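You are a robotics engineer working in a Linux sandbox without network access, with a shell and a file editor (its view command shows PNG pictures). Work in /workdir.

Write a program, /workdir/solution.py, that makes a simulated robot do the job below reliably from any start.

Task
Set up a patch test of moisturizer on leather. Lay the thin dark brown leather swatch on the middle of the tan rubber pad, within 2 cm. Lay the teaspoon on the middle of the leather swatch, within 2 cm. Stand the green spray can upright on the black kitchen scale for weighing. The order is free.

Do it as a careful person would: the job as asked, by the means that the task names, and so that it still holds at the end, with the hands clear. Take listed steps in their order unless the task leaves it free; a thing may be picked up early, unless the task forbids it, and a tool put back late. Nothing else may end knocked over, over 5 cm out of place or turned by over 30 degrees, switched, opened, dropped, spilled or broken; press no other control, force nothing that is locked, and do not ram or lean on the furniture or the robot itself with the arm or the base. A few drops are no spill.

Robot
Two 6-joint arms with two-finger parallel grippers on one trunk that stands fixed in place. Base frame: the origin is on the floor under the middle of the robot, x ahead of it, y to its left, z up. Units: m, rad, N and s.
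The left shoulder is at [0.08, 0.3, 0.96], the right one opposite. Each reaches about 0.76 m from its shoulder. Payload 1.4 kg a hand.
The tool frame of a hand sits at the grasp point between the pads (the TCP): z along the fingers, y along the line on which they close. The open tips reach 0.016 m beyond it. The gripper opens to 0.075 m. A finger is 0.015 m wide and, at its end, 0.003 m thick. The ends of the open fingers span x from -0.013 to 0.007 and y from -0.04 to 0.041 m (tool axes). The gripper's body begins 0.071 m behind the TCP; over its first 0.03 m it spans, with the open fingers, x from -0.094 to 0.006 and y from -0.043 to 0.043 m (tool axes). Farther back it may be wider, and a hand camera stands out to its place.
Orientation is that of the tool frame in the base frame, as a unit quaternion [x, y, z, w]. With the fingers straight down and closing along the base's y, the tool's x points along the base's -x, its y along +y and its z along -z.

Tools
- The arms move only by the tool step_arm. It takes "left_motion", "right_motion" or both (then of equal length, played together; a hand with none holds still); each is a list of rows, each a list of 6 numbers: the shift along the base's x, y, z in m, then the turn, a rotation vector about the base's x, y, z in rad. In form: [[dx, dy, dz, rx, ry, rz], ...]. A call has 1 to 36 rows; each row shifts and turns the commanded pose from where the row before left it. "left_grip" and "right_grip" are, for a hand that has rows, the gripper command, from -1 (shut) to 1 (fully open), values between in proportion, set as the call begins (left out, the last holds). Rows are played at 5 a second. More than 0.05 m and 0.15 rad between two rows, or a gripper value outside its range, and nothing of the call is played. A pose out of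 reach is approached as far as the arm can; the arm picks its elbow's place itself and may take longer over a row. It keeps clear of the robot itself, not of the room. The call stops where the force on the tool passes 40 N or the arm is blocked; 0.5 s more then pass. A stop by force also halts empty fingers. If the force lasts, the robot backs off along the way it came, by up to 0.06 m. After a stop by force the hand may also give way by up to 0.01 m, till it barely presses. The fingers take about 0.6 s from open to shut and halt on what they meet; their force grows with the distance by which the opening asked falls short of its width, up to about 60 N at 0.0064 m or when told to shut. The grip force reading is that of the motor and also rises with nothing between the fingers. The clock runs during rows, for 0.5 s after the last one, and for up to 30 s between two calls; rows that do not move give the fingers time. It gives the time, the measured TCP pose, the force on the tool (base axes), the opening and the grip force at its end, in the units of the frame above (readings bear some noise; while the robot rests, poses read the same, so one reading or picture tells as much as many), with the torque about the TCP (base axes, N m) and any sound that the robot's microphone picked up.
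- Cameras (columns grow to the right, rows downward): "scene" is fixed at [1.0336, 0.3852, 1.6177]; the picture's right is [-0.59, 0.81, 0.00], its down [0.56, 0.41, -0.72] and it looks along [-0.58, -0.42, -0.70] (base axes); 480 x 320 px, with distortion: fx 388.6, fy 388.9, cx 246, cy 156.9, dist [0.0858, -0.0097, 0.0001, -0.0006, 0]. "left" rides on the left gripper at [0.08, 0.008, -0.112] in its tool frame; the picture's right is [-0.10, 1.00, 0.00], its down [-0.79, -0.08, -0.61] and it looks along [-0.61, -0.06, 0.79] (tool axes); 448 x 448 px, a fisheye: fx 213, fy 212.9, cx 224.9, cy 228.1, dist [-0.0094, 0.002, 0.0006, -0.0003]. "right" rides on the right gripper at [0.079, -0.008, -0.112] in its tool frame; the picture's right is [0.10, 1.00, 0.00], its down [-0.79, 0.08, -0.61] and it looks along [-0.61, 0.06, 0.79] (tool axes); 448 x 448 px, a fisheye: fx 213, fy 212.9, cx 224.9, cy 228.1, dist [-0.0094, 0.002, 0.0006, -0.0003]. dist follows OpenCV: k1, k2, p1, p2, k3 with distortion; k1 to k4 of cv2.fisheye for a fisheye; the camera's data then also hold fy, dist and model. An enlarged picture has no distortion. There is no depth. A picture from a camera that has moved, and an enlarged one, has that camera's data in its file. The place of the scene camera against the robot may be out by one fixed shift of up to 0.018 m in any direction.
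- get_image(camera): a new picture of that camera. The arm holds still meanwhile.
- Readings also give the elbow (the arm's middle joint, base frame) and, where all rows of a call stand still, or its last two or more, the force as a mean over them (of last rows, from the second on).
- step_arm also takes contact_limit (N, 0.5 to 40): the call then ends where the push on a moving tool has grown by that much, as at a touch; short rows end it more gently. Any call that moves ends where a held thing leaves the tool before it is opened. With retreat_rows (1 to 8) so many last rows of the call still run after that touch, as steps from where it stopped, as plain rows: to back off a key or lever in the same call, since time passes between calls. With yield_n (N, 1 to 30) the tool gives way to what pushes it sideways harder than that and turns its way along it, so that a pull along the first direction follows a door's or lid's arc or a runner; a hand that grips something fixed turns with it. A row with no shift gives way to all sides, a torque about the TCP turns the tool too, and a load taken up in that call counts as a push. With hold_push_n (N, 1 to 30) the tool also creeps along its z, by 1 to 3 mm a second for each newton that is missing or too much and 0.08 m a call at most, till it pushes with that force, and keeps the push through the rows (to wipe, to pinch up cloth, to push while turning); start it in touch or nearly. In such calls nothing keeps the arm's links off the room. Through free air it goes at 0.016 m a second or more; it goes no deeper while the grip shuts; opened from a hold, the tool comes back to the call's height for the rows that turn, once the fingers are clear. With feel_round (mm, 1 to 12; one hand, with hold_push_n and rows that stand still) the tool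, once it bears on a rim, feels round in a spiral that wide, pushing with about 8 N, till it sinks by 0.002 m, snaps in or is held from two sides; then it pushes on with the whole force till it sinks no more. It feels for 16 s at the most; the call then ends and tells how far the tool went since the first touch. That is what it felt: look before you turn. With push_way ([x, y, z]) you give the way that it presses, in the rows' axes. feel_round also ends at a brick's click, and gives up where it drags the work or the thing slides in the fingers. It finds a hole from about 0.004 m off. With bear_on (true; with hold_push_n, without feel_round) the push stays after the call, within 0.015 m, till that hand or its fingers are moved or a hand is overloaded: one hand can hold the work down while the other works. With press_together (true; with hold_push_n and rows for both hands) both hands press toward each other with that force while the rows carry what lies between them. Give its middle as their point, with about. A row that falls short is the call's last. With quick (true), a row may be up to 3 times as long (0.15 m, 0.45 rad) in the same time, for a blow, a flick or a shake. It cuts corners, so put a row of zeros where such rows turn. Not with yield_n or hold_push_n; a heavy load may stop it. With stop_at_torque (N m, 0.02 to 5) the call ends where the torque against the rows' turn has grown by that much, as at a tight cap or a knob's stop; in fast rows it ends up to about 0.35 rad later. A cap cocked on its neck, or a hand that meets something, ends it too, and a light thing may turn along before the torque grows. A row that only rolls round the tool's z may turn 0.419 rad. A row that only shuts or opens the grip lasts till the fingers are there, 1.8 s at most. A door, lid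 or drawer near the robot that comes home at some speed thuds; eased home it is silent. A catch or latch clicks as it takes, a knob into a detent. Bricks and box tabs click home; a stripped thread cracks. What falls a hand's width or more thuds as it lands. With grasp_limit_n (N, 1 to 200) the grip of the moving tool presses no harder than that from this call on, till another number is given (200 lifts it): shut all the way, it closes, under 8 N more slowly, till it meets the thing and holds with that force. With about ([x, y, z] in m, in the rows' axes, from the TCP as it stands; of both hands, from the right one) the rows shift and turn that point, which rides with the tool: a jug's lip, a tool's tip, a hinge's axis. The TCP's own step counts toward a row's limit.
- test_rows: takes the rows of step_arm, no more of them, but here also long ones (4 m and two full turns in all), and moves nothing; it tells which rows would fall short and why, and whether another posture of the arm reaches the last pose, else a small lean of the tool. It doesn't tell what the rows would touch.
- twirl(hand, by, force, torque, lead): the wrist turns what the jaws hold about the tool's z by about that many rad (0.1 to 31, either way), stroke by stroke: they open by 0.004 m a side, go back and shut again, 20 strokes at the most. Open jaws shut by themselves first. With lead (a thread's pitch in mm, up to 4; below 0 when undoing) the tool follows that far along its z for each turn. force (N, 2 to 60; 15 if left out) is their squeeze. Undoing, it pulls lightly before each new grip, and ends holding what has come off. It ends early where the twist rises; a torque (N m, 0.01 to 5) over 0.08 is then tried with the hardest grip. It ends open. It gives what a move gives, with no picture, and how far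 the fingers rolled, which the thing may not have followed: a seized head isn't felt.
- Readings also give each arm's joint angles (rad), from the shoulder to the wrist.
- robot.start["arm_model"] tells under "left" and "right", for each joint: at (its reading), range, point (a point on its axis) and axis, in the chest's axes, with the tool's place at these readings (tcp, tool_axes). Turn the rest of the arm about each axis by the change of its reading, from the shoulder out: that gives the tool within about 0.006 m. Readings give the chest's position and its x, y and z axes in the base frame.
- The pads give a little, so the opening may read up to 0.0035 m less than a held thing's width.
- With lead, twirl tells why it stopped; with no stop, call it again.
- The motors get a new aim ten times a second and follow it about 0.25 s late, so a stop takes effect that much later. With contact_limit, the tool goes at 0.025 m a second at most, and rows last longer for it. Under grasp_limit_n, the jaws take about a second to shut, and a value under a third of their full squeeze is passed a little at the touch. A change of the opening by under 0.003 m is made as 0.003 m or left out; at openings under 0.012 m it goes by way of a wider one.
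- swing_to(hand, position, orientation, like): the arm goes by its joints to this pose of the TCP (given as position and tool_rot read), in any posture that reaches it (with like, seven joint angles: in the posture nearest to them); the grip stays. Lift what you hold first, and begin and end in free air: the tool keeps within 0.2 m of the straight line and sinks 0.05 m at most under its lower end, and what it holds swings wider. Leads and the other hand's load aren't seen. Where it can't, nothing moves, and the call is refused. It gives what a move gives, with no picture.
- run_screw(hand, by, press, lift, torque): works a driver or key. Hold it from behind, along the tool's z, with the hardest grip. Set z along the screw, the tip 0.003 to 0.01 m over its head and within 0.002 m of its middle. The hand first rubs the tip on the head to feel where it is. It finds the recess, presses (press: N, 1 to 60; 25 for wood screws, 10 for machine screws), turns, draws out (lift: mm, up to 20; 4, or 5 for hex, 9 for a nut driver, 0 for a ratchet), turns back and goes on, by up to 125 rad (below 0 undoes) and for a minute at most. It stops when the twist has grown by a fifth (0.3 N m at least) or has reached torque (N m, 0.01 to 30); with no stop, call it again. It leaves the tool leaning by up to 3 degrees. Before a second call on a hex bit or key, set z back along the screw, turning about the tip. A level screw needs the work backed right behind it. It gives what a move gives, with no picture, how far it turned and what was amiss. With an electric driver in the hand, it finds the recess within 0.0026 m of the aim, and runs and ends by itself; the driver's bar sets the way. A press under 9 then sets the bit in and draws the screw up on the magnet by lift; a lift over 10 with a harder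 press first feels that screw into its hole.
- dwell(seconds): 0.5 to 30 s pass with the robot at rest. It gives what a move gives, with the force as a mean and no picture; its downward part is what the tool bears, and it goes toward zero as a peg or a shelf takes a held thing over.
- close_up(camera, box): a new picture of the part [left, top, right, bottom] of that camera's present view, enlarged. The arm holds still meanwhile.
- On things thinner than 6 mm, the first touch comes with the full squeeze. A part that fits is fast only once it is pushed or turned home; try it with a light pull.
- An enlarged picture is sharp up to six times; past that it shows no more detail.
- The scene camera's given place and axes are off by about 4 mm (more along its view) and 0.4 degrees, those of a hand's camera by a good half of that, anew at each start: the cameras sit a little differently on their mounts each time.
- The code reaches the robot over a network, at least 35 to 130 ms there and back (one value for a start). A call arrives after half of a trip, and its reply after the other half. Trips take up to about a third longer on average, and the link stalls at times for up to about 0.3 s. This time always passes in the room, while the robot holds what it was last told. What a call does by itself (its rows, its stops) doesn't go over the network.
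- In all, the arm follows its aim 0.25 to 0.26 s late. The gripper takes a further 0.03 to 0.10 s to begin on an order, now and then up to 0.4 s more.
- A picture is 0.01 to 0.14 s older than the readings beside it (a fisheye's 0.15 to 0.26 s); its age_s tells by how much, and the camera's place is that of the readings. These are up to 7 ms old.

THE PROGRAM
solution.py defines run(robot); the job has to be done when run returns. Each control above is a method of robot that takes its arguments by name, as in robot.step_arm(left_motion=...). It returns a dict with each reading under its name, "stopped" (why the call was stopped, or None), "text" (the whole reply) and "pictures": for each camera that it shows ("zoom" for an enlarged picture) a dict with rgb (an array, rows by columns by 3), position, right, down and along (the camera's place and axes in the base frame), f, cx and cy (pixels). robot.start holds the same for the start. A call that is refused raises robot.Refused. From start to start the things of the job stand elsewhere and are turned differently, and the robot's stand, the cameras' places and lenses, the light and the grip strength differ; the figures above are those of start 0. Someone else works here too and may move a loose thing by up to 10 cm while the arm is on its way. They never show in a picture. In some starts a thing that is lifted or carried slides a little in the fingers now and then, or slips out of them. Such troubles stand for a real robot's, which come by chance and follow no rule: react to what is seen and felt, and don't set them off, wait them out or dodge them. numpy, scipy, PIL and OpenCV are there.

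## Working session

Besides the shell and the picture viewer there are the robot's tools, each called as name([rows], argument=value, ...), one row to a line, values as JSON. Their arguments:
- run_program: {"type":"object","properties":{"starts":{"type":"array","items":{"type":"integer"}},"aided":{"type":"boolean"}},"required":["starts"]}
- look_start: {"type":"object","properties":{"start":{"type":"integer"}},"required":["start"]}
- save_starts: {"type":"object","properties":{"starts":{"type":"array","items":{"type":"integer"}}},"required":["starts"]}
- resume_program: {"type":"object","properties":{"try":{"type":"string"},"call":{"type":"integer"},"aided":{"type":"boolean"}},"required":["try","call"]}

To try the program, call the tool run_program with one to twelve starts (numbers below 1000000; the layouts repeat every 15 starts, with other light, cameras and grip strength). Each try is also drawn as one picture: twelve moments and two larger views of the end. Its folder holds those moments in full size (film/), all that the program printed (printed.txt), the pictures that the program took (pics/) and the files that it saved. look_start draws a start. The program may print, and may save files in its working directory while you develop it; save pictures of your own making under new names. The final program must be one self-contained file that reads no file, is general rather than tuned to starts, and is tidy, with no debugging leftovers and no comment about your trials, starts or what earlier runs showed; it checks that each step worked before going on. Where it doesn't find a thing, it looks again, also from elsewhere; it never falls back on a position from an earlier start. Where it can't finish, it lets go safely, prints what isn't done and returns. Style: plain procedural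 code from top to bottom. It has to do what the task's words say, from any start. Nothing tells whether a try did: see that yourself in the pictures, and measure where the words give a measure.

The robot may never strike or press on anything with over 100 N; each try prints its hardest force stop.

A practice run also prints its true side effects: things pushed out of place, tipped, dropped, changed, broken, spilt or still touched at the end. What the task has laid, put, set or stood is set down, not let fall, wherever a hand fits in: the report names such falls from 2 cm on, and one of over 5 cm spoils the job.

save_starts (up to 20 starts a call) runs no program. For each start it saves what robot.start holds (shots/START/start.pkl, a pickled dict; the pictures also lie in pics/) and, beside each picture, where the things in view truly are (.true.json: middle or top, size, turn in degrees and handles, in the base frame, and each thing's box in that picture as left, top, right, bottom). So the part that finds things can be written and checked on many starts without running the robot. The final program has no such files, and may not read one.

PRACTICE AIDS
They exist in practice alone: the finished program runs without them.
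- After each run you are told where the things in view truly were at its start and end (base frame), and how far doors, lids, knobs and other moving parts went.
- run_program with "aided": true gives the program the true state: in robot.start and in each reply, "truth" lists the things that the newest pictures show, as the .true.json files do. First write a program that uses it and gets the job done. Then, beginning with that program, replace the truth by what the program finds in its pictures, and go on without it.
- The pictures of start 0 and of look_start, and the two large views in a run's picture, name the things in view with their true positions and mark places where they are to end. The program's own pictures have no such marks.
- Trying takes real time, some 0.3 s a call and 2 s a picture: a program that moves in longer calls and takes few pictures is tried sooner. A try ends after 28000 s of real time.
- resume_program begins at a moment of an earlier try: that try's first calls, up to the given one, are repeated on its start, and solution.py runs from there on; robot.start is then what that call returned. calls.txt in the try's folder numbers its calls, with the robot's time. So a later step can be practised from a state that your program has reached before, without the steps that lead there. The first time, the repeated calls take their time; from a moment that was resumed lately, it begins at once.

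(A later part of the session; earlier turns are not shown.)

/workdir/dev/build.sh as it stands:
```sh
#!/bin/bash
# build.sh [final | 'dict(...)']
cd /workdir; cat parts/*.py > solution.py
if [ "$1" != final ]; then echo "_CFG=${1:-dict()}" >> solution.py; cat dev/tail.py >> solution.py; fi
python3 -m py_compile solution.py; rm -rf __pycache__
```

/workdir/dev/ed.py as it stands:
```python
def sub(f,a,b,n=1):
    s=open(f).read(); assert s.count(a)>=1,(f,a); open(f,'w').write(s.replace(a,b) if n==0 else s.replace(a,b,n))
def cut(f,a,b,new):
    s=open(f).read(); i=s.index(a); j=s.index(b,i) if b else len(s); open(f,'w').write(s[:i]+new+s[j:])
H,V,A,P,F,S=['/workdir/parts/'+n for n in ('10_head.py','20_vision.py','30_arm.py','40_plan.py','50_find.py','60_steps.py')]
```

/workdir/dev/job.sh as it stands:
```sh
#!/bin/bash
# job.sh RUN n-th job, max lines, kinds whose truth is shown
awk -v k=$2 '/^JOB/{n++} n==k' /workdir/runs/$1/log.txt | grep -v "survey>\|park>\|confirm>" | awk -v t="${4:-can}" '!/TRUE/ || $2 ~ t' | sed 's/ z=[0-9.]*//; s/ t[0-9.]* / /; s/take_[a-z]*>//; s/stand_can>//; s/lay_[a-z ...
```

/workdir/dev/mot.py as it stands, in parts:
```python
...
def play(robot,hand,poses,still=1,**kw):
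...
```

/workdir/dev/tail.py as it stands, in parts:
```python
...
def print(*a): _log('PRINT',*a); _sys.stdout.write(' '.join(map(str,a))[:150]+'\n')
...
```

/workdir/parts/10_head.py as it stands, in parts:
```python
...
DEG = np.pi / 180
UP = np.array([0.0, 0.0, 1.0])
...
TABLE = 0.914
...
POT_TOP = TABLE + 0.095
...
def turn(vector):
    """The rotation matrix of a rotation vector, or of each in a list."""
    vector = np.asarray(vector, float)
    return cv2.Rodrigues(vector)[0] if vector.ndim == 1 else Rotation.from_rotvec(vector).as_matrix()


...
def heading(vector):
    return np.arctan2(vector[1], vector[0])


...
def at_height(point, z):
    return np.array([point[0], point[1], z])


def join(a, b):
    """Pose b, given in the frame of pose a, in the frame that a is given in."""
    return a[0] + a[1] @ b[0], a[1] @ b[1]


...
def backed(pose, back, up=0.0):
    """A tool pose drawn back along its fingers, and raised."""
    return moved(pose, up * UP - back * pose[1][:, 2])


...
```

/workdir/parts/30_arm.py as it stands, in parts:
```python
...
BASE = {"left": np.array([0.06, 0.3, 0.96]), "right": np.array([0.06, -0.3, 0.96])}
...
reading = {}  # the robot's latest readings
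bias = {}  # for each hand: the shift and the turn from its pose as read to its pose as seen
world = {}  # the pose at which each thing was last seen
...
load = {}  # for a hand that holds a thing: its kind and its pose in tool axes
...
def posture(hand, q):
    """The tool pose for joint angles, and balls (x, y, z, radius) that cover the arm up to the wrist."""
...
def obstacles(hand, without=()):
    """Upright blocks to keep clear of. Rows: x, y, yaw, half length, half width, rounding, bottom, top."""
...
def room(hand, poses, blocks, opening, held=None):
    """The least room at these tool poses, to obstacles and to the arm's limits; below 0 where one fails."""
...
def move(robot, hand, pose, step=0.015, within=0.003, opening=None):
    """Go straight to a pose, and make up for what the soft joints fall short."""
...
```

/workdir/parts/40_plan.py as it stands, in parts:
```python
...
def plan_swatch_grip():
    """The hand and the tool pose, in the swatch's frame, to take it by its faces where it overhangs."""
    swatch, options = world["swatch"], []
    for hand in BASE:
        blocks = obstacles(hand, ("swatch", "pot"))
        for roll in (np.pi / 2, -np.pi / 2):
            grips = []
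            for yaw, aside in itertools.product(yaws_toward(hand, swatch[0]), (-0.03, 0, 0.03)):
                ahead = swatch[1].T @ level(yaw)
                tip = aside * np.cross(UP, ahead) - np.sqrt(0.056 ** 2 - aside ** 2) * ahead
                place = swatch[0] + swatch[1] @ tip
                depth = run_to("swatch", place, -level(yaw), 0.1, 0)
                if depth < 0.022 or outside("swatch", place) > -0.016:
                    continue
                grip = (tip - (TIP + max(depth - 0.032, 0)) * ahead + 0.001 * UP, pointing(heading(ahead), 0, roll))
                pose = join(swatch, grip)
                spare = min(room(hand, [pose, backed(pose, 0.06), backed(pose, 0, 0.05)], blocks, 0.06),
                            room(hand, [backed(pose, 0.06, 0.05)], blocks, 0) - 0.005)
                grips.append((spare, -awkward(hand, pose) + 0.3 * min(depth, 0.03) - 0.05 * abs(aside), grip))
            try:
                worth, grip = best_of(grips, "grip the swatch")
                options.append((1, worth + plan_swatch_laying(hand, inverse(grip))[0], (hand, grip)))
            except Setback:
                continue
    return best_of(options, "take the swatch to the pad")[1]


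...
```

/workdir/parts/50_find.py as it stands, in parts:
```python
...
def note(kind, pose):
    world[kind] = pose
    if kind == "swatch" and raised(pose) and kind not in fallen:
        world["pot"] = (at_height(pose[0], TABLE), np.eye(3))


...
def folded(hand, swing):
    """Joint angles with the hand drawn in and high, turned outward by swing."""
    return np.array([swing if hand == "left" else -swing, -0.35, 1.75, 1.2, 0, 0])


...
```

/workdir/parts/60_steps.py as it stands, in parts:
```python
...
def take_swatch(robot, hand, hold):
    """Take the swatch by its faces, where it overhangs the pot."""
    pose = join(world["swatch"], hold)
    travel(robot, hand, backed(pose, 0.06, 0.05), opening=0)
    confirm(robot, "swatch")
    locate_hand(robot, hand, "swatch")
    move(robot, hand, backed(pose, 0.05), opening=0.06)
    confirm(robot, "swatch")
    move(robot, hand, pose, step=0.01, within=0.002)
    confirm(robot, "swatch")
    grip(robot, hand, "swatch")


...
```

View /workdir/dev/m.png

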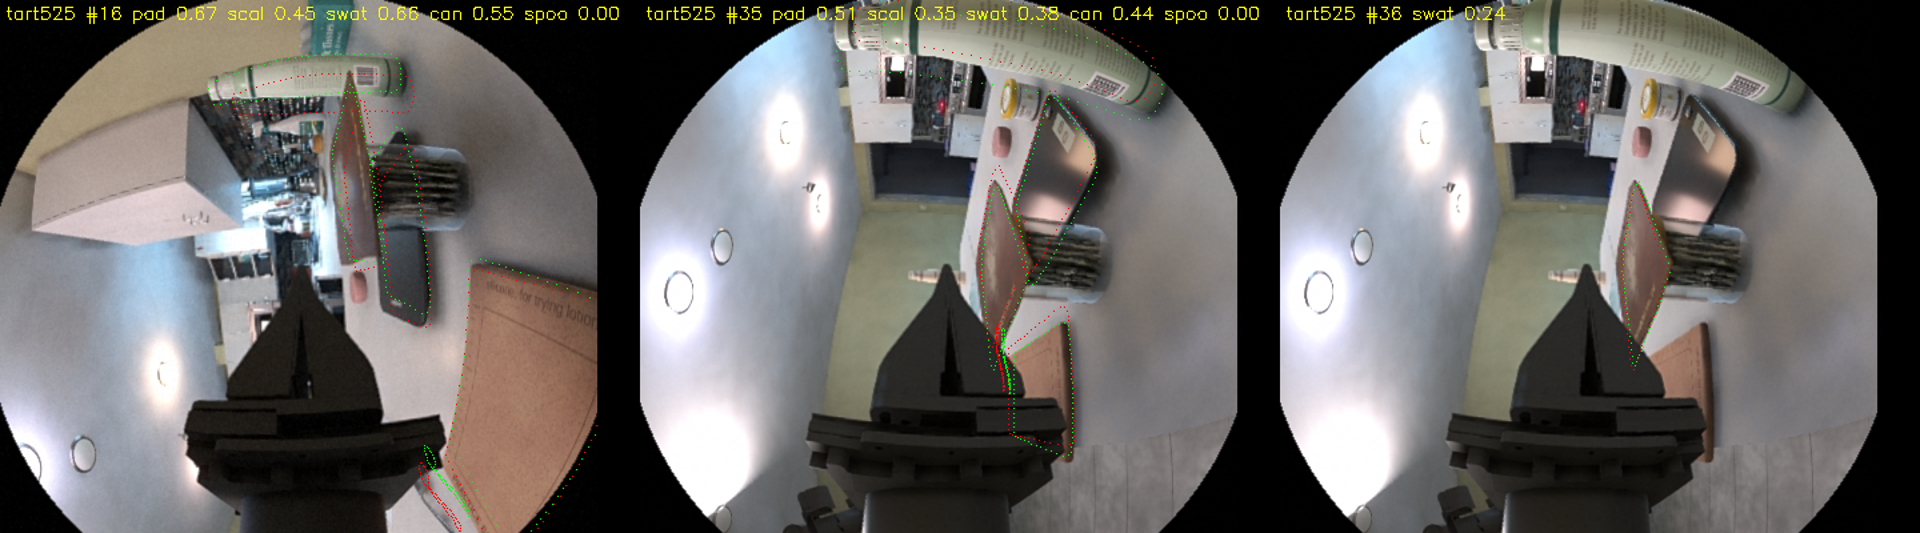

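```bash
cd /workdir && cat > dev/t55.py <<'E'
import glob,json,pickle
for f in sorted(glob.glob('/workdir/parts/*.py')): exec(open(f).read())
N={'pad':'silicone swatch pad','swatch':'dry leather swatch','can':'aloe moisturizer spray','scale':'kitchen scale pan','spoon':'teaspoon'}
for s in range(15):
    T={}
    for p in glob.glob(f'/workdir/shots/{s}/pics/*.true.json'):
        j=json.load(open(p)); T.update({t['name']:t for t in (j if isinstance(j,list) else j['things'])})
    out=[]
    for sh in ([0,0,0],[-.02,.01,0],[.02,-.01,0]):
        bias.update({h:(np.zeros(3),np.eye(3)) for h in BASE}); world.clear()
        for h in BASE:
            p=posture(h,folded(h,.5))[0]; reading[h+'_position']=p[0]; reading[h+'_tool_rot']=Rotation.from_matrix(p[1]).as_quat(); reading[h+'_joint angles']=[0]*7
        for k,n in N.items():
            t=T[n]; c=np.array(t.get('centre',t.get('top')))+sh-[0,.018*(k=='scale'),0]
            note(k,(at_height(c,POT_TOP if k=='swatch' else TABLE),turn((t['yaw']+90*(k=='swatch'))*DEG*UP)))
        try:
            h,g=plan_swatch_grip(); pose=join(world['swatch'],g)
            out.append(f"{h[0]} yaw {heading(g[1][:,2])/DEG:4.0f} r{np.sign(g[1][2,1]):+.0f} room {1e3*room(h,[backed(pose,.06)],obstacles(h,('swatch','pot')),.06):3.0f}/{1e3*room(h,[backed(pose,.075)],obstacles(h,('swatch','pot')),.06):3.0f}")
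        except Setback as e: out.append(str(e))
    print(s,*out,sep=' | ')
E
python3 dev/t55.py > /tmp/a.txt; python3 - <<'E'
exec(open('/workdir/dev/ed.py').read())
sub(P,"room(hand, [pose, backed(pose, 0.06), backed(pose, 0, 0.05)]","room(hand, [pose, backed(pose, 0.07), backed(pose, 0, 0.05)]")
sub(S,'''    move(robot, hand, backed(pose, 0.05), opening=0.06)
''','''    move(robot, hand, backed(pose, 0.07))
    play(robot, hand, [], opening=0.06, still=2)
''')
E
python3 dev/t55.py > /tmp/b.txt; cat /tmp/b.txt; diff /tmp/a.txt /tmp/b.txt
```

```text
0 | l yaw  -34 r-1 room  30/ 30 | l yaw  -34 r-1 room  30/ 30 | l yaw  -34 r-1 room  30/ 30
1 | l yaw  -41 r-1 room  30/ 30 | l yaw  -41 r-1 room  30/ 30 | l yaw  -40 r-1 room  30/ 30
2 | l yaw  -36 r-1 room  42/ 42 | l yaw  -37 r-1 room  42/ 40 | l yaw  -36 r-1 room  42/ 42
3 | r yaw   33 r-1 room  42/ 42 | l yaw  -34 r+1 room  32/ 35 | r yaw   31 r-1 room  42/ 42
4 | l yaw  -36 r-1 room  37/ 39 | l yaw  -37 r-1 room  37/ 38 | l yaw  -36 r-1 room  37/ 40
5 | r yaw   44 r+1 room  32/ 28 | l yaw  -37 r-1 room  36/ 33 | l yaw  -36 r-1 room  36/ 35
6 | l yaw  -36 r-1 room  42/ 42 | l yaw  -37 r-1 room  42/ 40 | l yaw  -36 r-1 room  42/ 42
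7 | l yaw  -36 r-1 room  31/ 30 | l yaw  -37 r-1 room  30/ 30 | l yaw  -35 r-1 room  31/ 30
8 | l yaw  -41 r-1 room  30/ 30 | l yaw  -41 r-1 room  30/ 30 | l yaw  -40 r-1 room  30/ 30
9 | l yaw  -39 r+1 room  42/ 42 | l yaw  -40 r-1 room  42/ 42 | l yaw  -39 r+1 room  42/ 42
10 | l yaw  -34 r+1 room  36/ 33 | l yaw  -34 r+1 room  36/ 33 | l yaw  -34 r+1 room  37/ 33
11 | l yaw  -41 r+1 room  42/ 42 | l yaw  -41 r+1 room  42/ 42 | l yaw  -40 r+1 room  42/ 42
12 | l yaw  -34 r-1 room  38/ 37 | l yaw  -34 r-1 room  37/ 37 | l yaw  -34 r-1 room  38/ 37
13 | l yaw  -43 r-1 room  36/ 37 | l yaw  -43 r-1 room  35/ 27 | l yaw  -42 r+1 room  42/ 42
14 | l yaw  -42 r-1 room  36/ 36 | l yaw  -43 r-1 room  36/ 36 | l yaw  -42 r-1 room  36/ 36
```

```bash
cd /workdir && dev/build.sh "dict(stop=('spoon',),fool=['can'])"
```

```text
(no output)
```

run_program(starts=[525,92,608,16], aided=true)

```text
start 525: the program ran to its end; ended at 243 s after 218 calls; force stops 0; side effects: none; picture: runs/059_start525/film.png
truly, at the start (base frame, m): dry leather swatch middle [0.61, -0.07, 1.01], turned -90.0 degrees; silicone swatch pad middle [0.522, 0.104, 0.92], turned 172.0 degrees; teaspoon middle [0.616, 0.264, 0.921], turned 0.0 degrees; aloe moisturizer spray middle [0.666, -0.235, 1.009], turned 87.0 degrees; kitchen scale pan top [0.744, -0.032, 0.932], turned 0.0 degrees; cotton bud pot middle [0.61, -0.07, 0.961], turned -90.0 degrees; aloe spray collar middle [0.666, -0.235, 1.111], turned to 0.0 degrees (shut 0.0, open 35.0); aloe spray button middle [0.666, -0.235, 1.126], slid to -0.0 (shut 0.0, open 0.004); kitchen scale middle [0.744, -0.05, 0.923], turned 0.0 degrees
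truly, at the end (base frame, m): dry leather swatch middle [0.522, 0.105, 0.927], turned -80.0 degrees; silicone swatch pad middle [0.522, 0.104, 0.92], turned 172.0 degrees; teaspoon middle [0.616, 0.264, 0.921], turned 0.0 degrees; aloe moisturizer spray middle [0.741, -0.042, 1.027], turned 131.0 degrees; kitchen scale pan top [0.744, -0.032, 0.932], turned 0.0 degrees
truly, parts that move: aloe spray collar turns from 0 (shut) to 35 (open) degrees: 0 at the start, 0 to 0 on the way, 0 at the end; aloe spray button slides from 0 (shut) to 4 (open) mm: -0 at the start, -0 to -0 on the way, -0 at the end; kitchen scale tare button slides from 0 (shut) to 2 (open) mm: -0 at the start, -0 to -0 on the way, -0 at the end
the can has been moved

start 92: the program ran to its end; ended at 122 s after 95 calls; force stops 0; side effects: none; picture: runs/059_start92/film.png
truly, at the start (base frame, m): dry leather swatch middle [0.46, -0.12, 1.01], turned -90.0 degrees; silicone swatch pad middle [0.466, 0.029, 0.92], turned 97.0 degrees; teaspoon middle [0.442, 0.189, 0.921], turned 0.0 degrees; aloe moisturizer spray middle [0.473, -0.283, 1.009], turned -141.0 degrees; kitchen scale pan top [0.68, -0.135, 0.932], turned 0.0 degrees; aloe spray collar middle [0.473, -0.283, 1.111], turned to 0.0 degrees (shut 0.0, open 35.0); aloe spray button middle [0.473, -0.283, 1.126], slid to -0.0 (shut 0.0, open 0.004); envelope middle [0.695, 0.335, 0.914], its own corners [[0.605, 0.43, 0.914], [0.687, 0.204, 0.917], [0.785, 0.24, 0.917], [0.703, 0.466, 0.914]], 100% lying open; cotton bud pot middle [0.46, -0.12, 0.961], turned -90.0 degrees
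truly, at the end (base frame, m): dry leather swatch middle [0.466, 0.03, 0.927], turned -75.0 degrees; silicone swatch pad middle [0.466, 0.029, 0.92], turned 97.0 degrees; teaspoon middle [0.442, 0.189, 0.921], turned 0.0 degrees; aloe moisturizer spray middle [0.682, -0.134, 1.027], turned -128.0 degrees; kitchen scale pan top [0.68, -0.135, 0.932], turned 0.0 degrees; cotton bud pot middle [0.46, -0.12, 0.962], turned -90.0 degrees; envelope middle [0.695, 0.335, 0.914], its own corners [[0.605, 0.43, 0.914], [0.687, 0.204, 0.917], [0.785, 0.24, 0.917], [0.703, 0.466, 0.914]], 100% lying open; aloe spray collar middle [0.682, -0.134, 1.129], turned to 0.0 degrees (shut 0.0, open 35.0); aloe spray button middle [0.682, -0.134, 1.144], slid to -0.0 (shut 0.0, open 0.004)
truly, parts that move: aloe spray collar turns from 0 (shut) to 35 (open) degrees: 0 at the start, 0 to 0 on the way, 0 at the end; aloe spray button slides from 0 (shut) to 4 (open) mm: -0 at the start, -0 to -0 on the way, -0 at the end; kitchen scale tare button slides from 0 (shut) to 2 (open) mm: -0 at the start, -0 to -0 on the way, -0 at the end
the can has been moved

start 608: the program ran to its end; ended at 137 s after 124 calls; force stops 0; side effects: none; picture: runs/059_start608/film.png
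truly, at the start (base frame, m): dry leather swatch middle [0.61, -0.17, 1.01], turned -90.0 degrees; silicone swatch pad middle [0.558, 0.035, 0.92], turned 111.0 degrees; teaspoon middle [0.609, 0.298, 0.921], turned 0.0 degrees; aloe moisturizer spray middle [0.57, -0.382, 1.009], turned 98.0 degrees; kitchen scale pan top [0.83, -0.163, 0.932], turned 0.0 degrees; cotton bud pot middle [0.61, -0.17, 0.961], turned -90.0 degrees; aloe spray collar middle [0.57, -0.382, 1.111], turned to 0.0 degrees (shut 0.0, open 35.0); aloe spray button middle [0.57, -0.382, 1.126], slid to -0.0 (shut 0.0, open 0.004); envelope middle [0.845, 0.285, 0.914], its own corners [[0.755, 0.38, 0.914], [0.837, 0.154, 0.917], [0.935, 0.19, 0.917], [0.853, 0.416, 0.914]], 100% lying open
truly, at the end (base frame, m): dry leather swatch middle [0.558, 0.04, 0.927], turned -66.0 degrees; silicone swatch pad middle [0.558, 0.035, 0.92], turned 111.0 degrees; teaspoon middle [0.609, 0.298, 0.921], turned 0.0 degrees; aloe moisturizer spray middle [0.793, -0.17, 1.027], turned 129.0 degrees; kitchen scale pan top [0.83, -0.163, 0.932], turned 0.0 degrees
truly, parts that move: aloe spray collar turns from 0 (shut) to 35 (open) degrees: 0 at the start, 0 to 0 on the way, 0 at the end; aloe spray button slides from 0 (shut) to 4 (open) mm: -0 at the start, -0 to -0 on the way, -0 at the end; kitchen scale tare button slides from 0 (shut) to 2 (open) mm: -0 at the start, -0 to -0 on the way, -0 at the end
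the can has been moved

start 16: the program ran to its end; ended at 136 s after 103 calls; force stops 0; side effects: none; picture: runs/059_start16/film.png
truly, at the start (base frame, m): dry leather swatch middle [0.61, -0.17, 1.01], turned -90.0 degrees; silicone swatch pad middle [0.549, 0.004, 0.92], turned -38.0 degrees; teaspoon middle [0.533, 0.32, 0.921], turned 0.0 degrees; aloe moisturizer spray middle [0.683, -0.366, 1.009], turned 10.0 degrees; kitchen scale pan top [0.782, -0.132, 0.932], turned 0.0 degrees; cotton bud pot middle [0.61, -0.17, 0.961], turned -90.0 degrees; aloe spray collar middle [0.683, -0.366, 1.111], turned to 0.0 degrees (shut 0.0, open 35.0); aloe spray button middle [0.683, -0.366, 1.126], slid to -0.0 (shut 0.0, open 0.004); kitchen scale middle [0.782, -0.15, 0.923], turned 0.0 degrees; kitchen scale tare button middle [0.837, -0.236, 0.933], slid to -0.0 (shut 0.0, open 0.002); envelope middle [0.845, 0.285, 0.914], its own corners [[0.755, 0.38, 0.914], [0.837, 0.154, 0.917], [0.935, 0.19, 0.917], [0.853, 0.416, 0.914]], 100% lying open
truly, at the end (base frame, m): dry leather swatch middle [0.547, 0.001, 0.927], turned -64.0 degrees; silicone swatch pad middle [0.549, 0.004, 0.92], turned -38.0 degrees; teaspoon middle [0.533, 0.32, 0.921], turned 0.0 degrees; aloe moisturizer spray middle [0.767, -0.149, 1.027], turned 60.0 degrees; kitchen scale pan top [0.782, -0.132, 0.932], turned 0.0 degrees; cotton bud pot middle [0.61, -0.17, 0.962], turned -90.0 degrees
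truly, parts that move: aloe spray collar turns from 0 (shut) to 35 (open) degrees: 0 at the start, 0 to 0 on the way, 0 at the end; aloe spray button slides from 0 (shut) to 4 (open) mm: -0 at the start, -0 to -0 on the way, -0 at the end; kitchen scale tare button slides from 0 (shut) to 2 (open) mm: -0 at the start, -0 to -0 on the way, -0 at the end
the can has been moved
```

```bash
cd /workdir && dev/job.sh 059_start525 1 60 swatch 110 | grep -v "fit#" | sed -n 2,13p; grep "survey>find>measure.*scale=\|find>measure>fits_both_ways scale=" runs/059_start525/log.txt | grep -o "scale=[0-9.]* at \[7[67][0-9] -[45]" | tr '\n' ' '; dev/build.sh final && wc -l solution.py && awk 'length>125' solution.py | wc -l; grep -cE "_CFG|_log|truth|open\(|pickle" solution.py; cp solution.py dev/final_v6.py; diff dev/final_v5.py dev/final_v6.py
```

```text
c17 travel l n19 d=[220 -347 -20] p=[524 3 1066] F=[1.7, 0.0, 1.8] gap=0.0/45.7 
c18 travel>move l n2 d=[-3 -1 -6] p=[521 2 1061] F=[0.0, 0.5, 2.0] gap=0.0/45.9 
c21 move l n5 d=[-39 2 -41] p=[513 6 1007] F=[-0.9, 0.6, 2.2] gap=0.0/45.7 
c22 move l n2 d=[-0 1 3] p=[513 7 1006] F=[2.3, -0.5, 0.4] gap=0.0/45.5 
c23 move l n2 d=[-0 1 4] p=[513 8 1005] F=[2.6, -0.6, -1.1] gap=0.0/45.9 
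c24 take_swatch l n2 d=[0 0 0] p=[513 8 1005] F=[1.91, -0.74, -0.96] gap=0.0599/0.1 
c26 move l n9 d=[59 -39 5] p=[568 -29 1017] F=[-4.1, 2.3, 0.6] gap=0.0599/0.0 
c27 move l n2 d=[3 -2 -7] p=[572 -31 1011] F=[-5.9, 4.3, 0.9] gap=0.0599/0.1 
c29 grip l n7 d=[0 0 0] p=[573 -31 1012] F=[-2.0, 1.18, 0.42] gap=0.0011/59.2 
    TRUE swatch [0.611, -0.071, 1.01] -90.0 0 [1.008, 1.012]
c30 move l n4 d=[0 0 40] p=[574 -31 1033] F=[0.2, 0.4, -3.7] gap=0.0011/60.0 
    TRUE swatch [0.612, -0.071, 1.026] -90.0 3 [1.02, 1.032]
1626 solution.py
0
0
741c741
<                 spare = min(room(hand, [pose, backed(pose, 0.06), backed(pose, 0, 0.05)], blocks, 0.06),
---
>                 spare = min(room(hand, [pose, backed(pose, 0.07), backed(pose, 0, 0.05)], blocks, 0.06),
1167c1167
<     if pose is not None and apart(pose[0], world[kind][0]) > (0.016 if kind == "scale" else 0.008):
---
>     if pose is not None and apart(pose[0], world[kind][0]) > (0.016 if kind in ("scale", "can") else 0.008):
1185a1186,1190
> def edge_on(view, kind):
>     """Whether a flat thing is seen from so low that its outline would fit any line."""
>     return kind != "can" and (view["position"] - world[kind][0])[2] < 0.21 * apart(view["position"], world[kind][0])
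> 
> 
1202c1207
<     things = landmarks(view, hand)
---
>     things = {other: pose for other, pose in landmarks(view, hand).items() if other == kind or not edge_on(view, other)}
1371c1376,1377
<     move(robot, hand, backed(pose, 0.05), opening=0.06)
---
>     move(robot, hand, backed(pose, 0.07))
>     play(robot, hand, [], opening=0.06, still=2)
1424,1429c1430,1436
<     pose = join(world["can"], hold)
<     travel(robot, hand, moved(can_nearing(hand, pose, 0.1), (0 if lying(world["can"]) else 0.02) * UP), opening=OPEN)
<     locate_hand(robot, hand, "can")
<     move(robot, hand, can_nearing(hand, pose, 0.055))
<     locate_hand(robot, hand, "can", 0.4)
<     move(robot, hand, can_nearing(hand, pose, 0.045))
---
>     pose, upright = join(world["can"], hold), not lying(world["can"])
>     travel(robot, hand, moved(can_nearing(hand, pose, 0.1), 0.02 * upright * UP), opening=OPEN)
>     for loose, back in [(1.0, 0.055), (0.4, 0.045)]:
>         if upright:
>             confirm(robot, "can")
>         locate_hand(robot, hand, "can", loose)
>         move(robot, hand, can_nearing(hand, pose, back))
```

```bash
cd /workdir && awk '/zoom.*scale=/{match($0,/scale=[0-9.]+/); s=substr($0,RSTART+6,RLENGTH-6); if(s>m)m=s} /FOUND .* scale/{print m,$0; m=0}' runs/059_start525/log.txt; for d in runs/058_*; do awk '/zoom.*scale=/{match($0,/scale=[0-9.]+/); s=substr($0,RSTART+6,RLENGTH-6); if(s>m)m=s} /FOUND .* scale/{printf m" "; m=0} /JOB|lower/{m=0}' $d/log.txt; echo -n "| "; done
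```

```text
0.56 FOUND scene scale ('[768 -50 914]', -1)
0.67 FOUND scene scale ('[768 -50 914]', -1)
0.62 FOUND scene scale ('[768 -50 914]', -1)
0.65 FOUND scene scale ('[770 -50 914]', 0)
0.88 0.89 0.81 | 0.94 0.86 0.82 | 0.90 0.81 0.77 | 0.87 0.89 0.82 | 0.86 0.81 0.77 | 0.98 0.98 0.87 | 0.56 0.51 0.61 0.59 0.64 | 0.98 0.99 0.89 | 0.88 0.88 0.76 | 0.95 0.90 0.93 0.92 0.93 0.88 | 0.91 0.93 0.85 | 0.99 0.98 0.90 | 
```

run_program(starts=[900,901,902,903,904,905,906,907,908,909,910,911])

```text
start 900: the program ran to its end; ended at 175 s after 141 calls; force stops 0; side effects: none; picture: runs/060_start900/film.png
truly, at the start (base frame, m): dry leather swatch middle [0.61, -0.07, 1.01], turned -90.0 degrees; silicone swatch pad middle [0.522, 0.104, 0.92], turned 172.0 degrees; teaspoon middle [0.616, 0.264, 0.921], turned 0.0 degrees; aloe moisturizer spray middle [0.666, -0.235, 1.009], turned 87.0 degrees; kitchen scale pan top [0.744, -0.032, 0.932], turned 0.0 degrees; cotton bud pot middle [0.61, -0.07, 0.961], turned -90.0 degrees; aloe spray collar middle [0.666, -0.235, 1.111], turned to 0.0 degrees (shut 0.0, open 35.0); aloe spray button middle [0.666, -0.235, 1.126], slid to -0.0 (shut 0.0, open 0.004); kitchen scale middle [0.744, -0.05, 0.923], turned 0.0 degrees; kitchen scale tare button middle [0.799, -0.136, 0.933], slid to -0.0 (shut 0.0, open 0.002)
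truly, at the end (base frame, m): dry leather swatch middle [0.523, 0.104, 0.927], turned -70.0 degrees; silicone swatch pad middle [0.522, 0.104, 0.92], turned 172.0 degrees; teaspoon middle [0.525, 0.102, 0.935], turned -9.0 degrees; aloe moisturizer spray middle [0.734, -0.05, 1.027], turned 129.0 degrees; kitchen scale pan top [0.744, -0.032, 0.932], turned 0.0 degrees; cotton bud pot middle [0.61, -0.07, 0.962], turned -90.0 degrees
truly, parts that move: aloe spray collar turns from 0 (shut) to 35 (open) degrees: 0 at the start, 0 to 0 on the way, 0 at the end; aloe spray button slides from 0 (shut) to 4 (open) mm: -0 at the start, -0 to -0 on the way, -0 at the end; kitchen scale tare button slides from 0 (shut) to 2 (open) mm: -0 at the start, -0 to -0 on the way, -0 at the end
the left hand does not see the spoon where it should be

start 901: the program ran to its end; ended at 177 s after 131 calls; force stops 0; side effects: none; picture: runs/060_start901/film.png
truly, at the start (base frame, m): dry leather swatch middle [0.61, -0.17, 1.01], turned -90.0 degrees; silicone swatch pad middle [0.549, 0.004, 0.92], turned -38.0 degrees; teaspoon middle [0.533, 0.32, 0.921], turned 0.0 degrees; aloe moisturizer spray middle [0.683, -0.366, 1.009], turned 10.0 degrees; kitchen scale pan top [0.782, -0.132, 0.932], turned 0.0 degrees; cotton bud pot middle [0.61, -0.17, 0.961], turned -90.0 degrees; aloe spray collar middle [0.683, -0.366, 1.111], turned to 0.0 degrees (shut 0.0, open 35.0); aloe spray button middle [0.683, -0.366, 1.126], slid to -0.0 (shut 0.0, open 0.004); kitchen scale middle [0.782, -0.15, 0.923], turned 0.0 degrees; kitchen scale tare button middle [0.837, -0.236, 0.933], slid to -0.0 (shut 0.0, open 0.002); envelope middle [0.845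, 0.285, 0.914], its own corners [[0.755, 0.38, 0.914], [0.837, 0.154, 0.917], [0.935, 0.19, 0.917], [0.853, 0.416, 0.914]], 100% lying open
truly, at the end (base frame, m): dry leather swatch middle [0.547, 0.002, 0.927], turned -64.0 degrees; silicone swatch pad middle [0.549, 0.004, 0.92], turned -38.0 degrees; teaspoon middle [0.559, -0.006, 0.935], turned -9.0 degrees; aloe moisturizer spray middle [0.755, -0.153, 1.027], turned 59.0 degrees; kitchen scale pan top [0.782, -0.132, 0.932], turned 0.0 degrees; cotton bud pot middle [0.61, -0.17, 0.962], turned -90.0 degrees
truly, parts that move: aloe spray collar turns from 0 (shut) to 35 (open) degrees: 0 at the start, 0 to 0 on the way, 0 at the end; aloe spray button slides from 0 (shut) to 4 (open) mm: -0 at the start, -0 to -0 on the way, -0 at the end; kitchen scale tare button slides from 0 (shut) to 2 (open) mm: -0 at the start, -0 to -0 on the way, -0 at the end

start 902: the program ran to its end; ended at 166 s after 118 calls; force stops 0; side effects: none; picture: runs/060_start902/film.png
truly, at the start (base frame, m): dry leather swatch middle [0.46, -0.12, 1.01], turned -90.0 degrees; silicone swatch pad middle [0.466, 0.029, 0.92], turned 97.0 degrees; teaspoon middle [0.442, 0.189, 0.921], turned 0.0 degrees; aloe moisturizer spray middle [0.473, -0.283, 1.009], turned -141.0 degrees; kitchen scale pan top [0.68, -0.135, 0.932], turned 0.0 degrees; aloe spray collar middle [0.473, -0.283, 1.111], turned to 0.0 degrees (shut 0.0, open 35.0); aloe spray button middle [0.473, -0.283, 1.126], slid to -0.0 (shut 0.0, open 0.004); envelope middle [0.695, 0.335, 0.914], its own corners [[0.605, 0.43, 0.914], [0.687, 0.204, 0.917], [0.785, 0.24, 0.917], [0.703, 0.466, 0.914]], 100% lying open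; cotton bud pot middle [0.46, -0.12, 0.961], turned -90.0 degrees
truly, at the end (base frame, m): dry leather swatch middle [0.469, 0.031, 0.927], turned -77.0 degrees; silicone swatch pad middle [0.466, 0.029, 0.92], turned 97.0 degrees; teaspoon middle [0.474, 0.027, 0.935], turned -19.0 degrees; aloe moisturizer spray middle [0.68, -0.14, 1.027], turned -125.0 degrees; kitchen scale pan top [0.68, -0.135, 0.932], turned 0.0 degrees; cotton bud pot middle [0.46, -0.12, 0.962], turned -90.0 degrees; envelope middle [0.695, 0.335, 0.914], its own corners [[0.605, 0.43, 0.914], [0.687, 0.204, 0.917], [0.785, 0.24, 0.917], [0.703, 0.466, 0.914]], 100% lying open; aloe spray collar middle [0.68, -0.14, 1.129], turned to 0.0 degrees (shut 0.0, open 35.0); aloe spray button middle [0.68, -0.14, 1.144], slid to -0.0 (shut 0.0, open 0.004)
truly, parts that move: aloe spray collar turns from 0 (shut) to 35 (open) degrees: 0 at the start, 0 to 0 on the way, 0 at the end; aloe spray button slides from 0 (shut) to 4 (open) mm: -0 at the start, -0 to -0 on the way, -0 at the end; kitchen scale tare button slides from 0 (shut) to 2 (open) mm: -0 at the start, -0 to -0 on the way, -0 at the end

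start 903: the program ran to its end; ended at 192 s after 157 calls; force stops 0; side effects: none; picture: runs/060_start903/film.png
truly, at the start (base frame, m): dry leather swatch middle [0.61, -0.07, 1.01], turned -90.0 degrees; silicone swatch pad middle [0.54, 0.117, 0.92], turned -82.0 degrees; teaspoon middle [0.561, 0.407, 0.921], turned 0.0 degrees; aloe moisturizer spray middle [0.561, -0.272, 1.009], turned 38.0 degrees; kitchen scale pan top [0.751, -0.032, 0.932], turned 0.0 degrees; aloe spray collar middle [0.561, -0.272, 1.111], turned to 0.0 degrees (shut 0.0, open 35.0); aloe spray button middle [0.561, -0.272, 1.126], slid to -0.0 (shut 0.0, open 0.004); cotton bud pot middle [0.61, -0.07, 0.961], turned -90.0 degrees
truly, at the end (base frame, m): dry leather swatch middle [0.545, 0.117, 0.927], turned -69.0 degrees; silicone swatch pad middle [0.54, 0.117, 0.92], turned -82.0 degrees; teaspoon middle [0.546, 0.115, 0.935], turned -11.0 degrees; aloe moisturizer spray middle [0.736, -0.045, 1.027], turned 86.0 degrees; kitchen scale pan top [0.751, -0.032, 0.932], turned 0.0 degrees; cotton bud pot middle [0.61, -0.07, 0.962], turned -90.0 degrees
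truly, parts that move: aloe spray collar turns from 0 (shut) to 35 (open) degrees: 0 at the start, 0 to 0 on the way, 0 at the end; aloe spray button slides from 0 (shut) to 4 (open) mm: -0 at the start, -0 to -0 on the way, -0 at the end; kitchen scale tare button slides from 0 (shut) to 2 (open) mm: -0 at the start, -0 to -0 on the way, -0 at the end

start 904: the program ran to its end; ended at 157 s after 120 calls; force stops 0; side effects: none; picture: runs/060_start904/film.png
truly, at the start (base frame, m): dry leather swatch middle [0.46, -0.12, 1.01], turned -90.0 degrees; silicone swatch pad middle [0.429, 0.117, 0.92], turned -73.0 degrees; teaspoon middle [0.523, 0.321, 0.921], turned 0.0 degrees; aloe moisturizer spray middle [0.449, -0.313, 1.009], turned -124.0 degrees; kitchen scale pan top [0.68, -0.105, 0.932], turned 0.0 degrees; aloe spray collar middle [0.449, -0.313, 1.111], turned to 0.0 degrees (shut 0.0, open 35.0); aloe spray button middle [0.449, -0.313, 1.126], slid to -0.0 (shut 0.0, open 0.004); envelope middle [0.695, 0.335, 0.914], its own corners [[0.605, 0.43, 0.914], [0.687, 0.204, 0.917], [0.785, 0.24, 0.917], [0.703, 0.466, 0.914]], 100% lying open; cotton bud pot middle [0.46, -0.12, 0.961], turned -90.0 degrees
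truly, at the end (base frame, m): dry leather swatch middle [0.431, 0.12, 0.927], turned -92.0 degrees; silicone swatch pad middle [0.429, 0.117, 0.92], turned -73.0 degrees; teaspoon middle [0.432, 0.118, 0.935], turned -29.0 degrees; aloe moisturizer spray middle [0.689, -0.105, 1.027], turned -96.0 degrees; kitchen scale pan top [0.68, -0.105, 0.932], turned 0.0 degrees; cotton bud pot middle [0.46, -0.12, 0.962], turned -90.0 degrees; envelope middle [0.695, 0.335, 0.914], its own corners [[0.605, 0.43, 0.914], [0.687, 0.204, 0.917], [0.785, 0.24, 0.917], [0.703, 0.466, 0.914]], 100% lying open
truly, parts that move: aloe spray collar turns from 0 (shut) to 35 (open) degrees: 0 at the start, 0 to 0 on the way, 0 at the end; aloe spray button slides from 0 (shut) to 4 (open) mm: -0 at the start, -0 to -0 on the way, -0 at the end; kitchen scale tare button slides from 0 (shut) to 2 (open) mm: -0 at the start, -0 to -0 on the way, -0 at the end

start 905: the program ran to its end; ended at 188 s after 169 calls; force stops 0; side effects: none; picture: runs/060_start905/film.png
truly, at the start (base frame, m): dry leather swatch middle [0.46, -0.12, 1.01], turned -90.0 degrees; silicone swatch pad middle [0.384, 0.105, 0.92], turned -99.0 degrees; teaspoon middle [0.438, 0.38, 0.921], turned 0.0 degrees; aloe moisturizer spray middle [0.522, -0.343, 1.009], turned -174.0 degrees; kitchen scale pan top [0.646, -0.082, 0.932], turned 0.0 degrees; aloe spray collar middle [0.522, -0.343, 1.111], turned to 0.0 degrees (shut 0.0, open 35.0); aloe spray button middle [0.522, -0.343, 1.126], slid to -0.0 (shut 0.0, open 0.004); envelope middle [0.695, 0.335, 0.914], its own corners [[0.605, 0.43, 0.914], [0.687, 0.204, 0.917], [0.785, 0.24, 0.917], [0.703, 0.466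, 0.914]], 100% lying open; cotton bud pot middle [0.46, -0.12, 0.961], turned -90.0 degrees
truly, at the end (base frame, m): dry leather swatch middle [0.376, 0.102, 0.927], turned -90.0 degrees; silicone swatch pad middle [0.384, 0.105, 0.92], turned -99.0 degrees; teaspoon middle [0.377, 0.103, 0.935], turned -30.0 degrees; aloe moisturizer spray middle [0.648, -0.085, 1.027], turned -134.0 degrees; kitchen scale pan top [0.646, -0.082, 0.932], turned 0.0 degrees; cotton bud pot middle [0.46, -0.12, 0.962], turned -90.0 degrees; envelope middle [0.695, 0.335, 0.914], its own corners [[0.605, 0.43, 0.914], [0.687, 0.204, 0.917], [0.785, 0.24, 0.917], [0.703, 0.466, 0.914]], 100% lying open; aloe spray collar middle [0.648, -0.085, 1.129], turned to 0.0 degrees (shut 0.0, open 35.0); aloe spray button middle [0.648, -0.085, 1.144], slid to -0.0 (shut 0.0, open 0.004)
truly, parts that move: aloe spray collar turns from 0 (shut) to 35 (open) degrees: 0 at the start, 0 to 0 on the way, 0 at the end; aloe spray button slides from 0 (shut) to 4 (open) mm: -0 at the start, -0 to -0 on the way, -0 at the end; kitchen scale tare button slides from 0 (shut) to 2 (open) mm: -0 at the start, -0 to -0 on the way, -0 at the end

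start 906: the program ran to its end; ended at 173 s after 127 calls; force stops 0; side effects: none; picture: runs/060_start906/film.png
truly, at the start (base frame, m): dry leather swatch middle [0.46, -0.12, 1.01], turned -90.0 degrees; silicone swatch pad middle [0.438, 0.092, 0.92], turned 22.0 degrees; teaspoon middle [0.449, 0.321, 0.921], turned 0.0 degrees; aloe moisturizer spray middle [0.462, -0.291, 1.009], turned 63.0 degrees; kitchen scale pan top [0.714, -0.082, 0.932], turned 0.0 degrees; aloe spray collar middle [0.462, -0.291, 1.111], turned to 0.0 degrees (shut 0.0, open 35.0); aloe spray button middle [0.462, -0.291, 1.126], slid to -0.0 (shut 0.0, open 0.004); cotton bud pot middle [0.46, -0.12, 0.961], turned -90.0 degrees
truly, at the end (base frame, m): dry leather swatch middle [0.44, 0.1, 0.927], turned -84.0 degrees; silicone swatch pad middle [0.438, 0.092, 0.92], turned 22.0 degrees; teaspoon middle [0.442, 0.097, 0.935], turned -20.0 degrees; aloe moisturizer spray middle [0.714, -0.091, 1.027], turned 82.0 degrees; kitchen scale pan top [0.714, -0.082, 0.932], turned 0.0 degrees; cotton bud pot middle [0.46, -0.12, 0.962], turned -90.0 degrees; envelope middle [0.695, 0.335, 0.914], its own corners [[0.605, 0.43, 0.914], [0.687, 0.204, 0.917], [0.785, 0.24, 0.917], [0.703, 0.466, 0.914]], 100% lying open
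truly, parts that move: aloe spray collar turns from 0 (shut) to 35 (open) degrees: 0 at the start, 0 to 0 on the way, 0 at the end; aloe spray button slides from 0 (shut) to 4 (open) mm: -0 at the start, -0 to -0 on the way, -0 at the end; kitchen scale tare button slides from 0 (shut) to 2 (open) mm: -0 at the start, -0 to -0 on the way, -0 at the end

start 907: the program ran to its end; ended at 172 s after 136 calls; force stops 0; side effects: none; picture: runs/060_start907/film.png
truly, at the start (base frame, m): dry leather swatch middle [0.61, -0.27, 1.01], turned -90.0 degrees; silicone swatch pad middle [0.549, -0.07, 0.92], turned 80.0 degrees; teaspoon middle [0.561, 0.15, 0.921], turned 0.0 degrees; aloe moisturizer spray middle [0.612, -0.43, 1.009], turned 142.0 degrees; kitchen scale pan top [0.83, -0.186, 0.932], turned 0.0 degrees; cotton bud pot middle [0.61, -0.27, 0.961], turned -90.0 degrees; aloe spray collar middle [0.612, -0.43, 1.111], turned to 0.0 degrees (shut 0.0, open 35.0); aloe spray button middle [0.612, -0.43, 1.126], slid to -0.0 (shut 0.0, open 0.004); kitchen scale middle [0.83, -0.204, 0.923], turned 0.0 degrees
truly, at the end (base frame, m): dry leather swatch middle [0.552, -0.064, 0.927], turned -81.0 degrees; silicone swatch pad middle [0.549, -0.07, 0.92], turned 80.0 degrees; teaspoon middle [0.554, -0.069, 0.935], turned -29.0 degrees; aloe moisturizer spray middle [0.811, -0.192, 1.027], turned 157.0 degrees; kitchen scale pan top [0.83, -0.186, 0.932], turned 0.0 degrees; cotton bud pot middle [0.61, -0.27, 0.962], turned -90.0 degrees
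truly, parts that move: aloe spray collar turns from 0 (shut) to 35 (open) degrees: 0 at the start, 0 to 0 on the way, 0 at the end; aloe spray button slides from 0 (shut) to 4 (open) mm: -0 at the start, -0 to -0 on the way, -0 at the end; kitchen scale tare button slides from 0 (shut) to 2 (open) mm: -0 at the start, -0 to -0 on the way, -0 at the end

start 908: the program ran to its end; ended at 230 s after 214 calls; force stops 0; side effects: none; picture: runs/060_start908/film.png
truly, at the start (base frame, m): dry leather swatch middle [0.61, -0.17, 1.01], turned -90.0 degrees; silicone swatch pad middle [0.558, 0.035, 0.92], turned 111.0 degrees; teaspoon middle [0.609, 0.298, 0.921], turned 0.0 degrees; aloe moisturizer spray middle [0.57, -0.382, 1.009], turned 98.0 degrees; kitchen scale pan top [0.83, -0.163, 0.932], turned 0.0 degrees; cotton bud pot middle [0.61, -0.17, 0.961], turned -90.0 degrees; aloe spray collar middle [0.57, -0.382, 1.111], turned to 0.0 degrees (shut 0.0, open 35.0); aloe spray button middle [0.57, -0.382, 1.126], slid to -0.0 (shut 0.0, open 0.004); envelope middle [0.845, 0.285, 0.914], its own corners [[0.755, 0.38, 0.914], [0.837, 0.154, 0.917], [0.935, 0.19, 0.917], [0.853, 0.416, 0.914]], 100% lying open
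truly, at the end (base frame, m): dry leather swatch middle [0.556, 0.035, 0.927], turned -64.0 degrees; silicone swatch pad middle [0.558, 0.035, 0.92], turned 111.0 degrees; teaspoon middle [0.558, 0.033, 0.935], turned -8.0 degrees; aloe moisturizer spray middle [0.812, -0.185, 1.027], turned 127.0 degrees; kitchen scale pan top [0.83, -0.163, 0.932], turned 0.0 degrees; cotton bud pot middle [0.61, -0.17, 0.962], turned -90.0 degrees
truly, parts that move: aloe spray collar turns from 0 (shut) to 35 (open) degrees: 0 at the start, 0 to 0 on the way, 0 at the end; aloe spray button slides from 0 (shut) to 4 (open) mm: -0 at the start, -0 to -0 on the way, -0 at the end; kitchen scale tare button slides from 0 (shut) to 2 (open) mm: -0 at the start, -0 to -0 on the way, -0 at the end
the right hand has missed the can

start 909: the program ran to its end; ended at 401 s after 291 calls; force stops 0; side effects: none; picture: runs/060_start909/film.png
truly, at the start (base frame, m): dry leather swatch middle [0.51, -0.07, 1.01], turned -90.0 degrees; silicone swatch pad middle [0.512, 0.235, 0.92], turned -67.0 degrees; teaspoon middle [0.44, 0.449, 0.921], turned 0.0 degrees; aloe moisturizer spray middle [0.569, -0.302, 1.009], turned -76.0 degrees; kitchen scale pan top [0.73, 0.011, 0.932], turned 0.0 degrees; aloe spray collar middle [0.569, -0.302, 1.111], turned to 0.0 degrees (shut 0.0, open 35.0); aloe spray button middle [0.569, -0.302, 1.126], slid to -0.0 (shut 0.0, open 0.004); cotton bud pot middle [0.51, -0.07, 0.961], turned -90.0 degrees
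truly, at the end (base frame, m): dry leather swatch middle [0.509, 0.242, 0.927], turned -68.0 degrees; silicone swatch pad middle [0.512, 0.235, 0.92], turned -67.0 degrees; teaspoon middle [0.512, 0.236, 0.935], turned -4.0 degrees; aloe moisturizer spray middle [0.731, 0.008, 1.027], turned -36.0 degrees; kitchen scale pan top [0.73, 0.011, 0.932], turned 0.0 degrees; cotton bud pot middle [0.51, -0.07, 0.962], turned -90.0 degrees
truly, parts that move: aloe spray collar turns from 0 (shut) to 35 (open) degrees: 0 at the start, 0 to 0 on the way, 0 at the end; aloe spray button slides from 0 (shut) to 4 (open) mm: -0 at the start, -0 to -0 on the way, -0 at the end; kitchen scale tare button slides from 0 (shut) to 2 (open) mm: -0 at the start, -0 to -0 on the way, -0 at the end
the spoon has slipped out of the left hand
the spoon has slipped out of the left hand
the spoon has slipped out of the left hand

start 910: the program ran to its end; ended at 211 s after 179 calls; force stops 0; side effects: none; picture: runs/060_start910/film.png
truly, at the start (base frame, m): dry leather swatch middle [0.61, -0.07, 1.01], turned -90.0 degrees; silicone swatch pad middle [0.528, 0.122, 0.92], turned 93.0 degrees; teaspoon middle [0.522, 0.234, 0.921], turned 0.0 degrees; aloe moisturizer spray middle [0.688, -0.257, 1.009], turned 15.0 degrees; kitchen scale pan top [0.764, -0.032, 0.932], turned 0.0 degrees; cotton bud pot middle [0.61, -0.07, 0.961], turned -90.0 degrees; aloe spray collar middle [0.688, -0.257, 1.111], turned to 0.0 degrees (shut 0.0, open 35.0); aloe spray button middle [0.688, -0.257, 1.126], slid to -0.0 (shut 0.0, open 0.004); kitchen scale middle [0.764, -0.05, 0.923], turned 0.0 degrees
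truly, at the end (base frame, m): dry leather swatch middle [0.531, 0.131, 0.927], turned -91.0 degrees; silicone swatch pad middle [0.528, 0.122, 0.92], turned 93.0 degrees; teaspoon middle [0.539, 0.129, 0.935], turned -10.0 degrees; aloe moisturizer spray middle [0.755, -0.041, 1.027], turned 56.0 degrees; kitchen scale pan top [0.764, -0.032, 0.932], turned 0.0 degrees; cotton bud pot middle [0.61, -0.07, 0.962], turned -90.0 degrees
truly, parts that move: aloe spray collar turns from 0 (shut) to 35 (open) degrees: 0 at the start, 0 to 0 on the way, 0 at the end; aloe spray button slides from 0 (shut) to 4 (open) mm: -0 at the start, -0 to -0 on the way, -0 at the end; kitchen scale tare button slides from 0 (shut) to 2 (open) mm: -0 at the start, -0 to -0 on the way, -0 at the end
the left hand does not see the spoon where it should be

start 911: the program ran to its end; ended at 388 s after 278 calls; force stops 0; side effects: none; picture: runs/060_start911/film.png
truly, at the start (base frame, m): dry leather swatch middle [0.61, -0.17, 1.01], turned -90.0 degrees; silicone swatch pad middle [0.552, 0.13, 0.92], turned 92.0 degrees; teaspoon middle [0.526, 0.309, 0.921], turned 0.0 degrees; aloe moisturizer spray middle [0.559, -0.279, 1.009], turned 1.0 degrees; kitchen scale pan top [0.796, -0.132, 0.932], turned 0.0 degrees; cotton bud pot middle [0.61, -0.17, 0.961], turned -90.0 degrees; aloe spray collar middle [0.559, -0.279, 1.111], turned to 0.0 degrees (shut 0.0, open 35.0); aloe spray button middle [0.559, -0.279, 1.126], slid to -0.0 (shut 0.0, open 0.004); envelope middle [0.845, 0.285, 0.914], its own corners [[0.755, 0.38, 0.914], [0.837, 0.154, 0.917], [0.935, 0.19, 0.917], [0.853, 0.416, 0.914]], 100% lying open
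truly, at the end (base frame, m): dry leather swatch middle [0.553, 0.129, 0.927], turned -81.0 degrees; silicone swatch pad middle [0.552, 0.13, 0.92], turned 92.0 degrees; teaspoon middle [0.558, 0.127, 0.935], turned -15.0 degrees; aloe moisturizer spray middle [0.788, -0.153, 1.027], turned 28.0 degrees; kitchen scale pan top [0.796, -0.132, 0.932], turned 0.0 degrees; cotton bud pot middle [0.61, -0.17, 0.962], turned -90.0 degrees
truly, parts that move: aloe spray collar turns from 0 (shut) to 35 (open) degrees: 0 at the start, 0 to 0 on the way, 0 at the end; aloe spray button slides from 0 (shut) to 4 (open) mm: -0 at the start, -0 to -0 on the way, -0 at the end; kitchen scale tare button slides from 0 (shut) to 2 (open) mm: -0 at the start, -0 to -0 on the way, -0 at the end
the can has slid down in the fingers
the left hand does not see the spoon where it should be
the spoon has slipped out of the left hand
```

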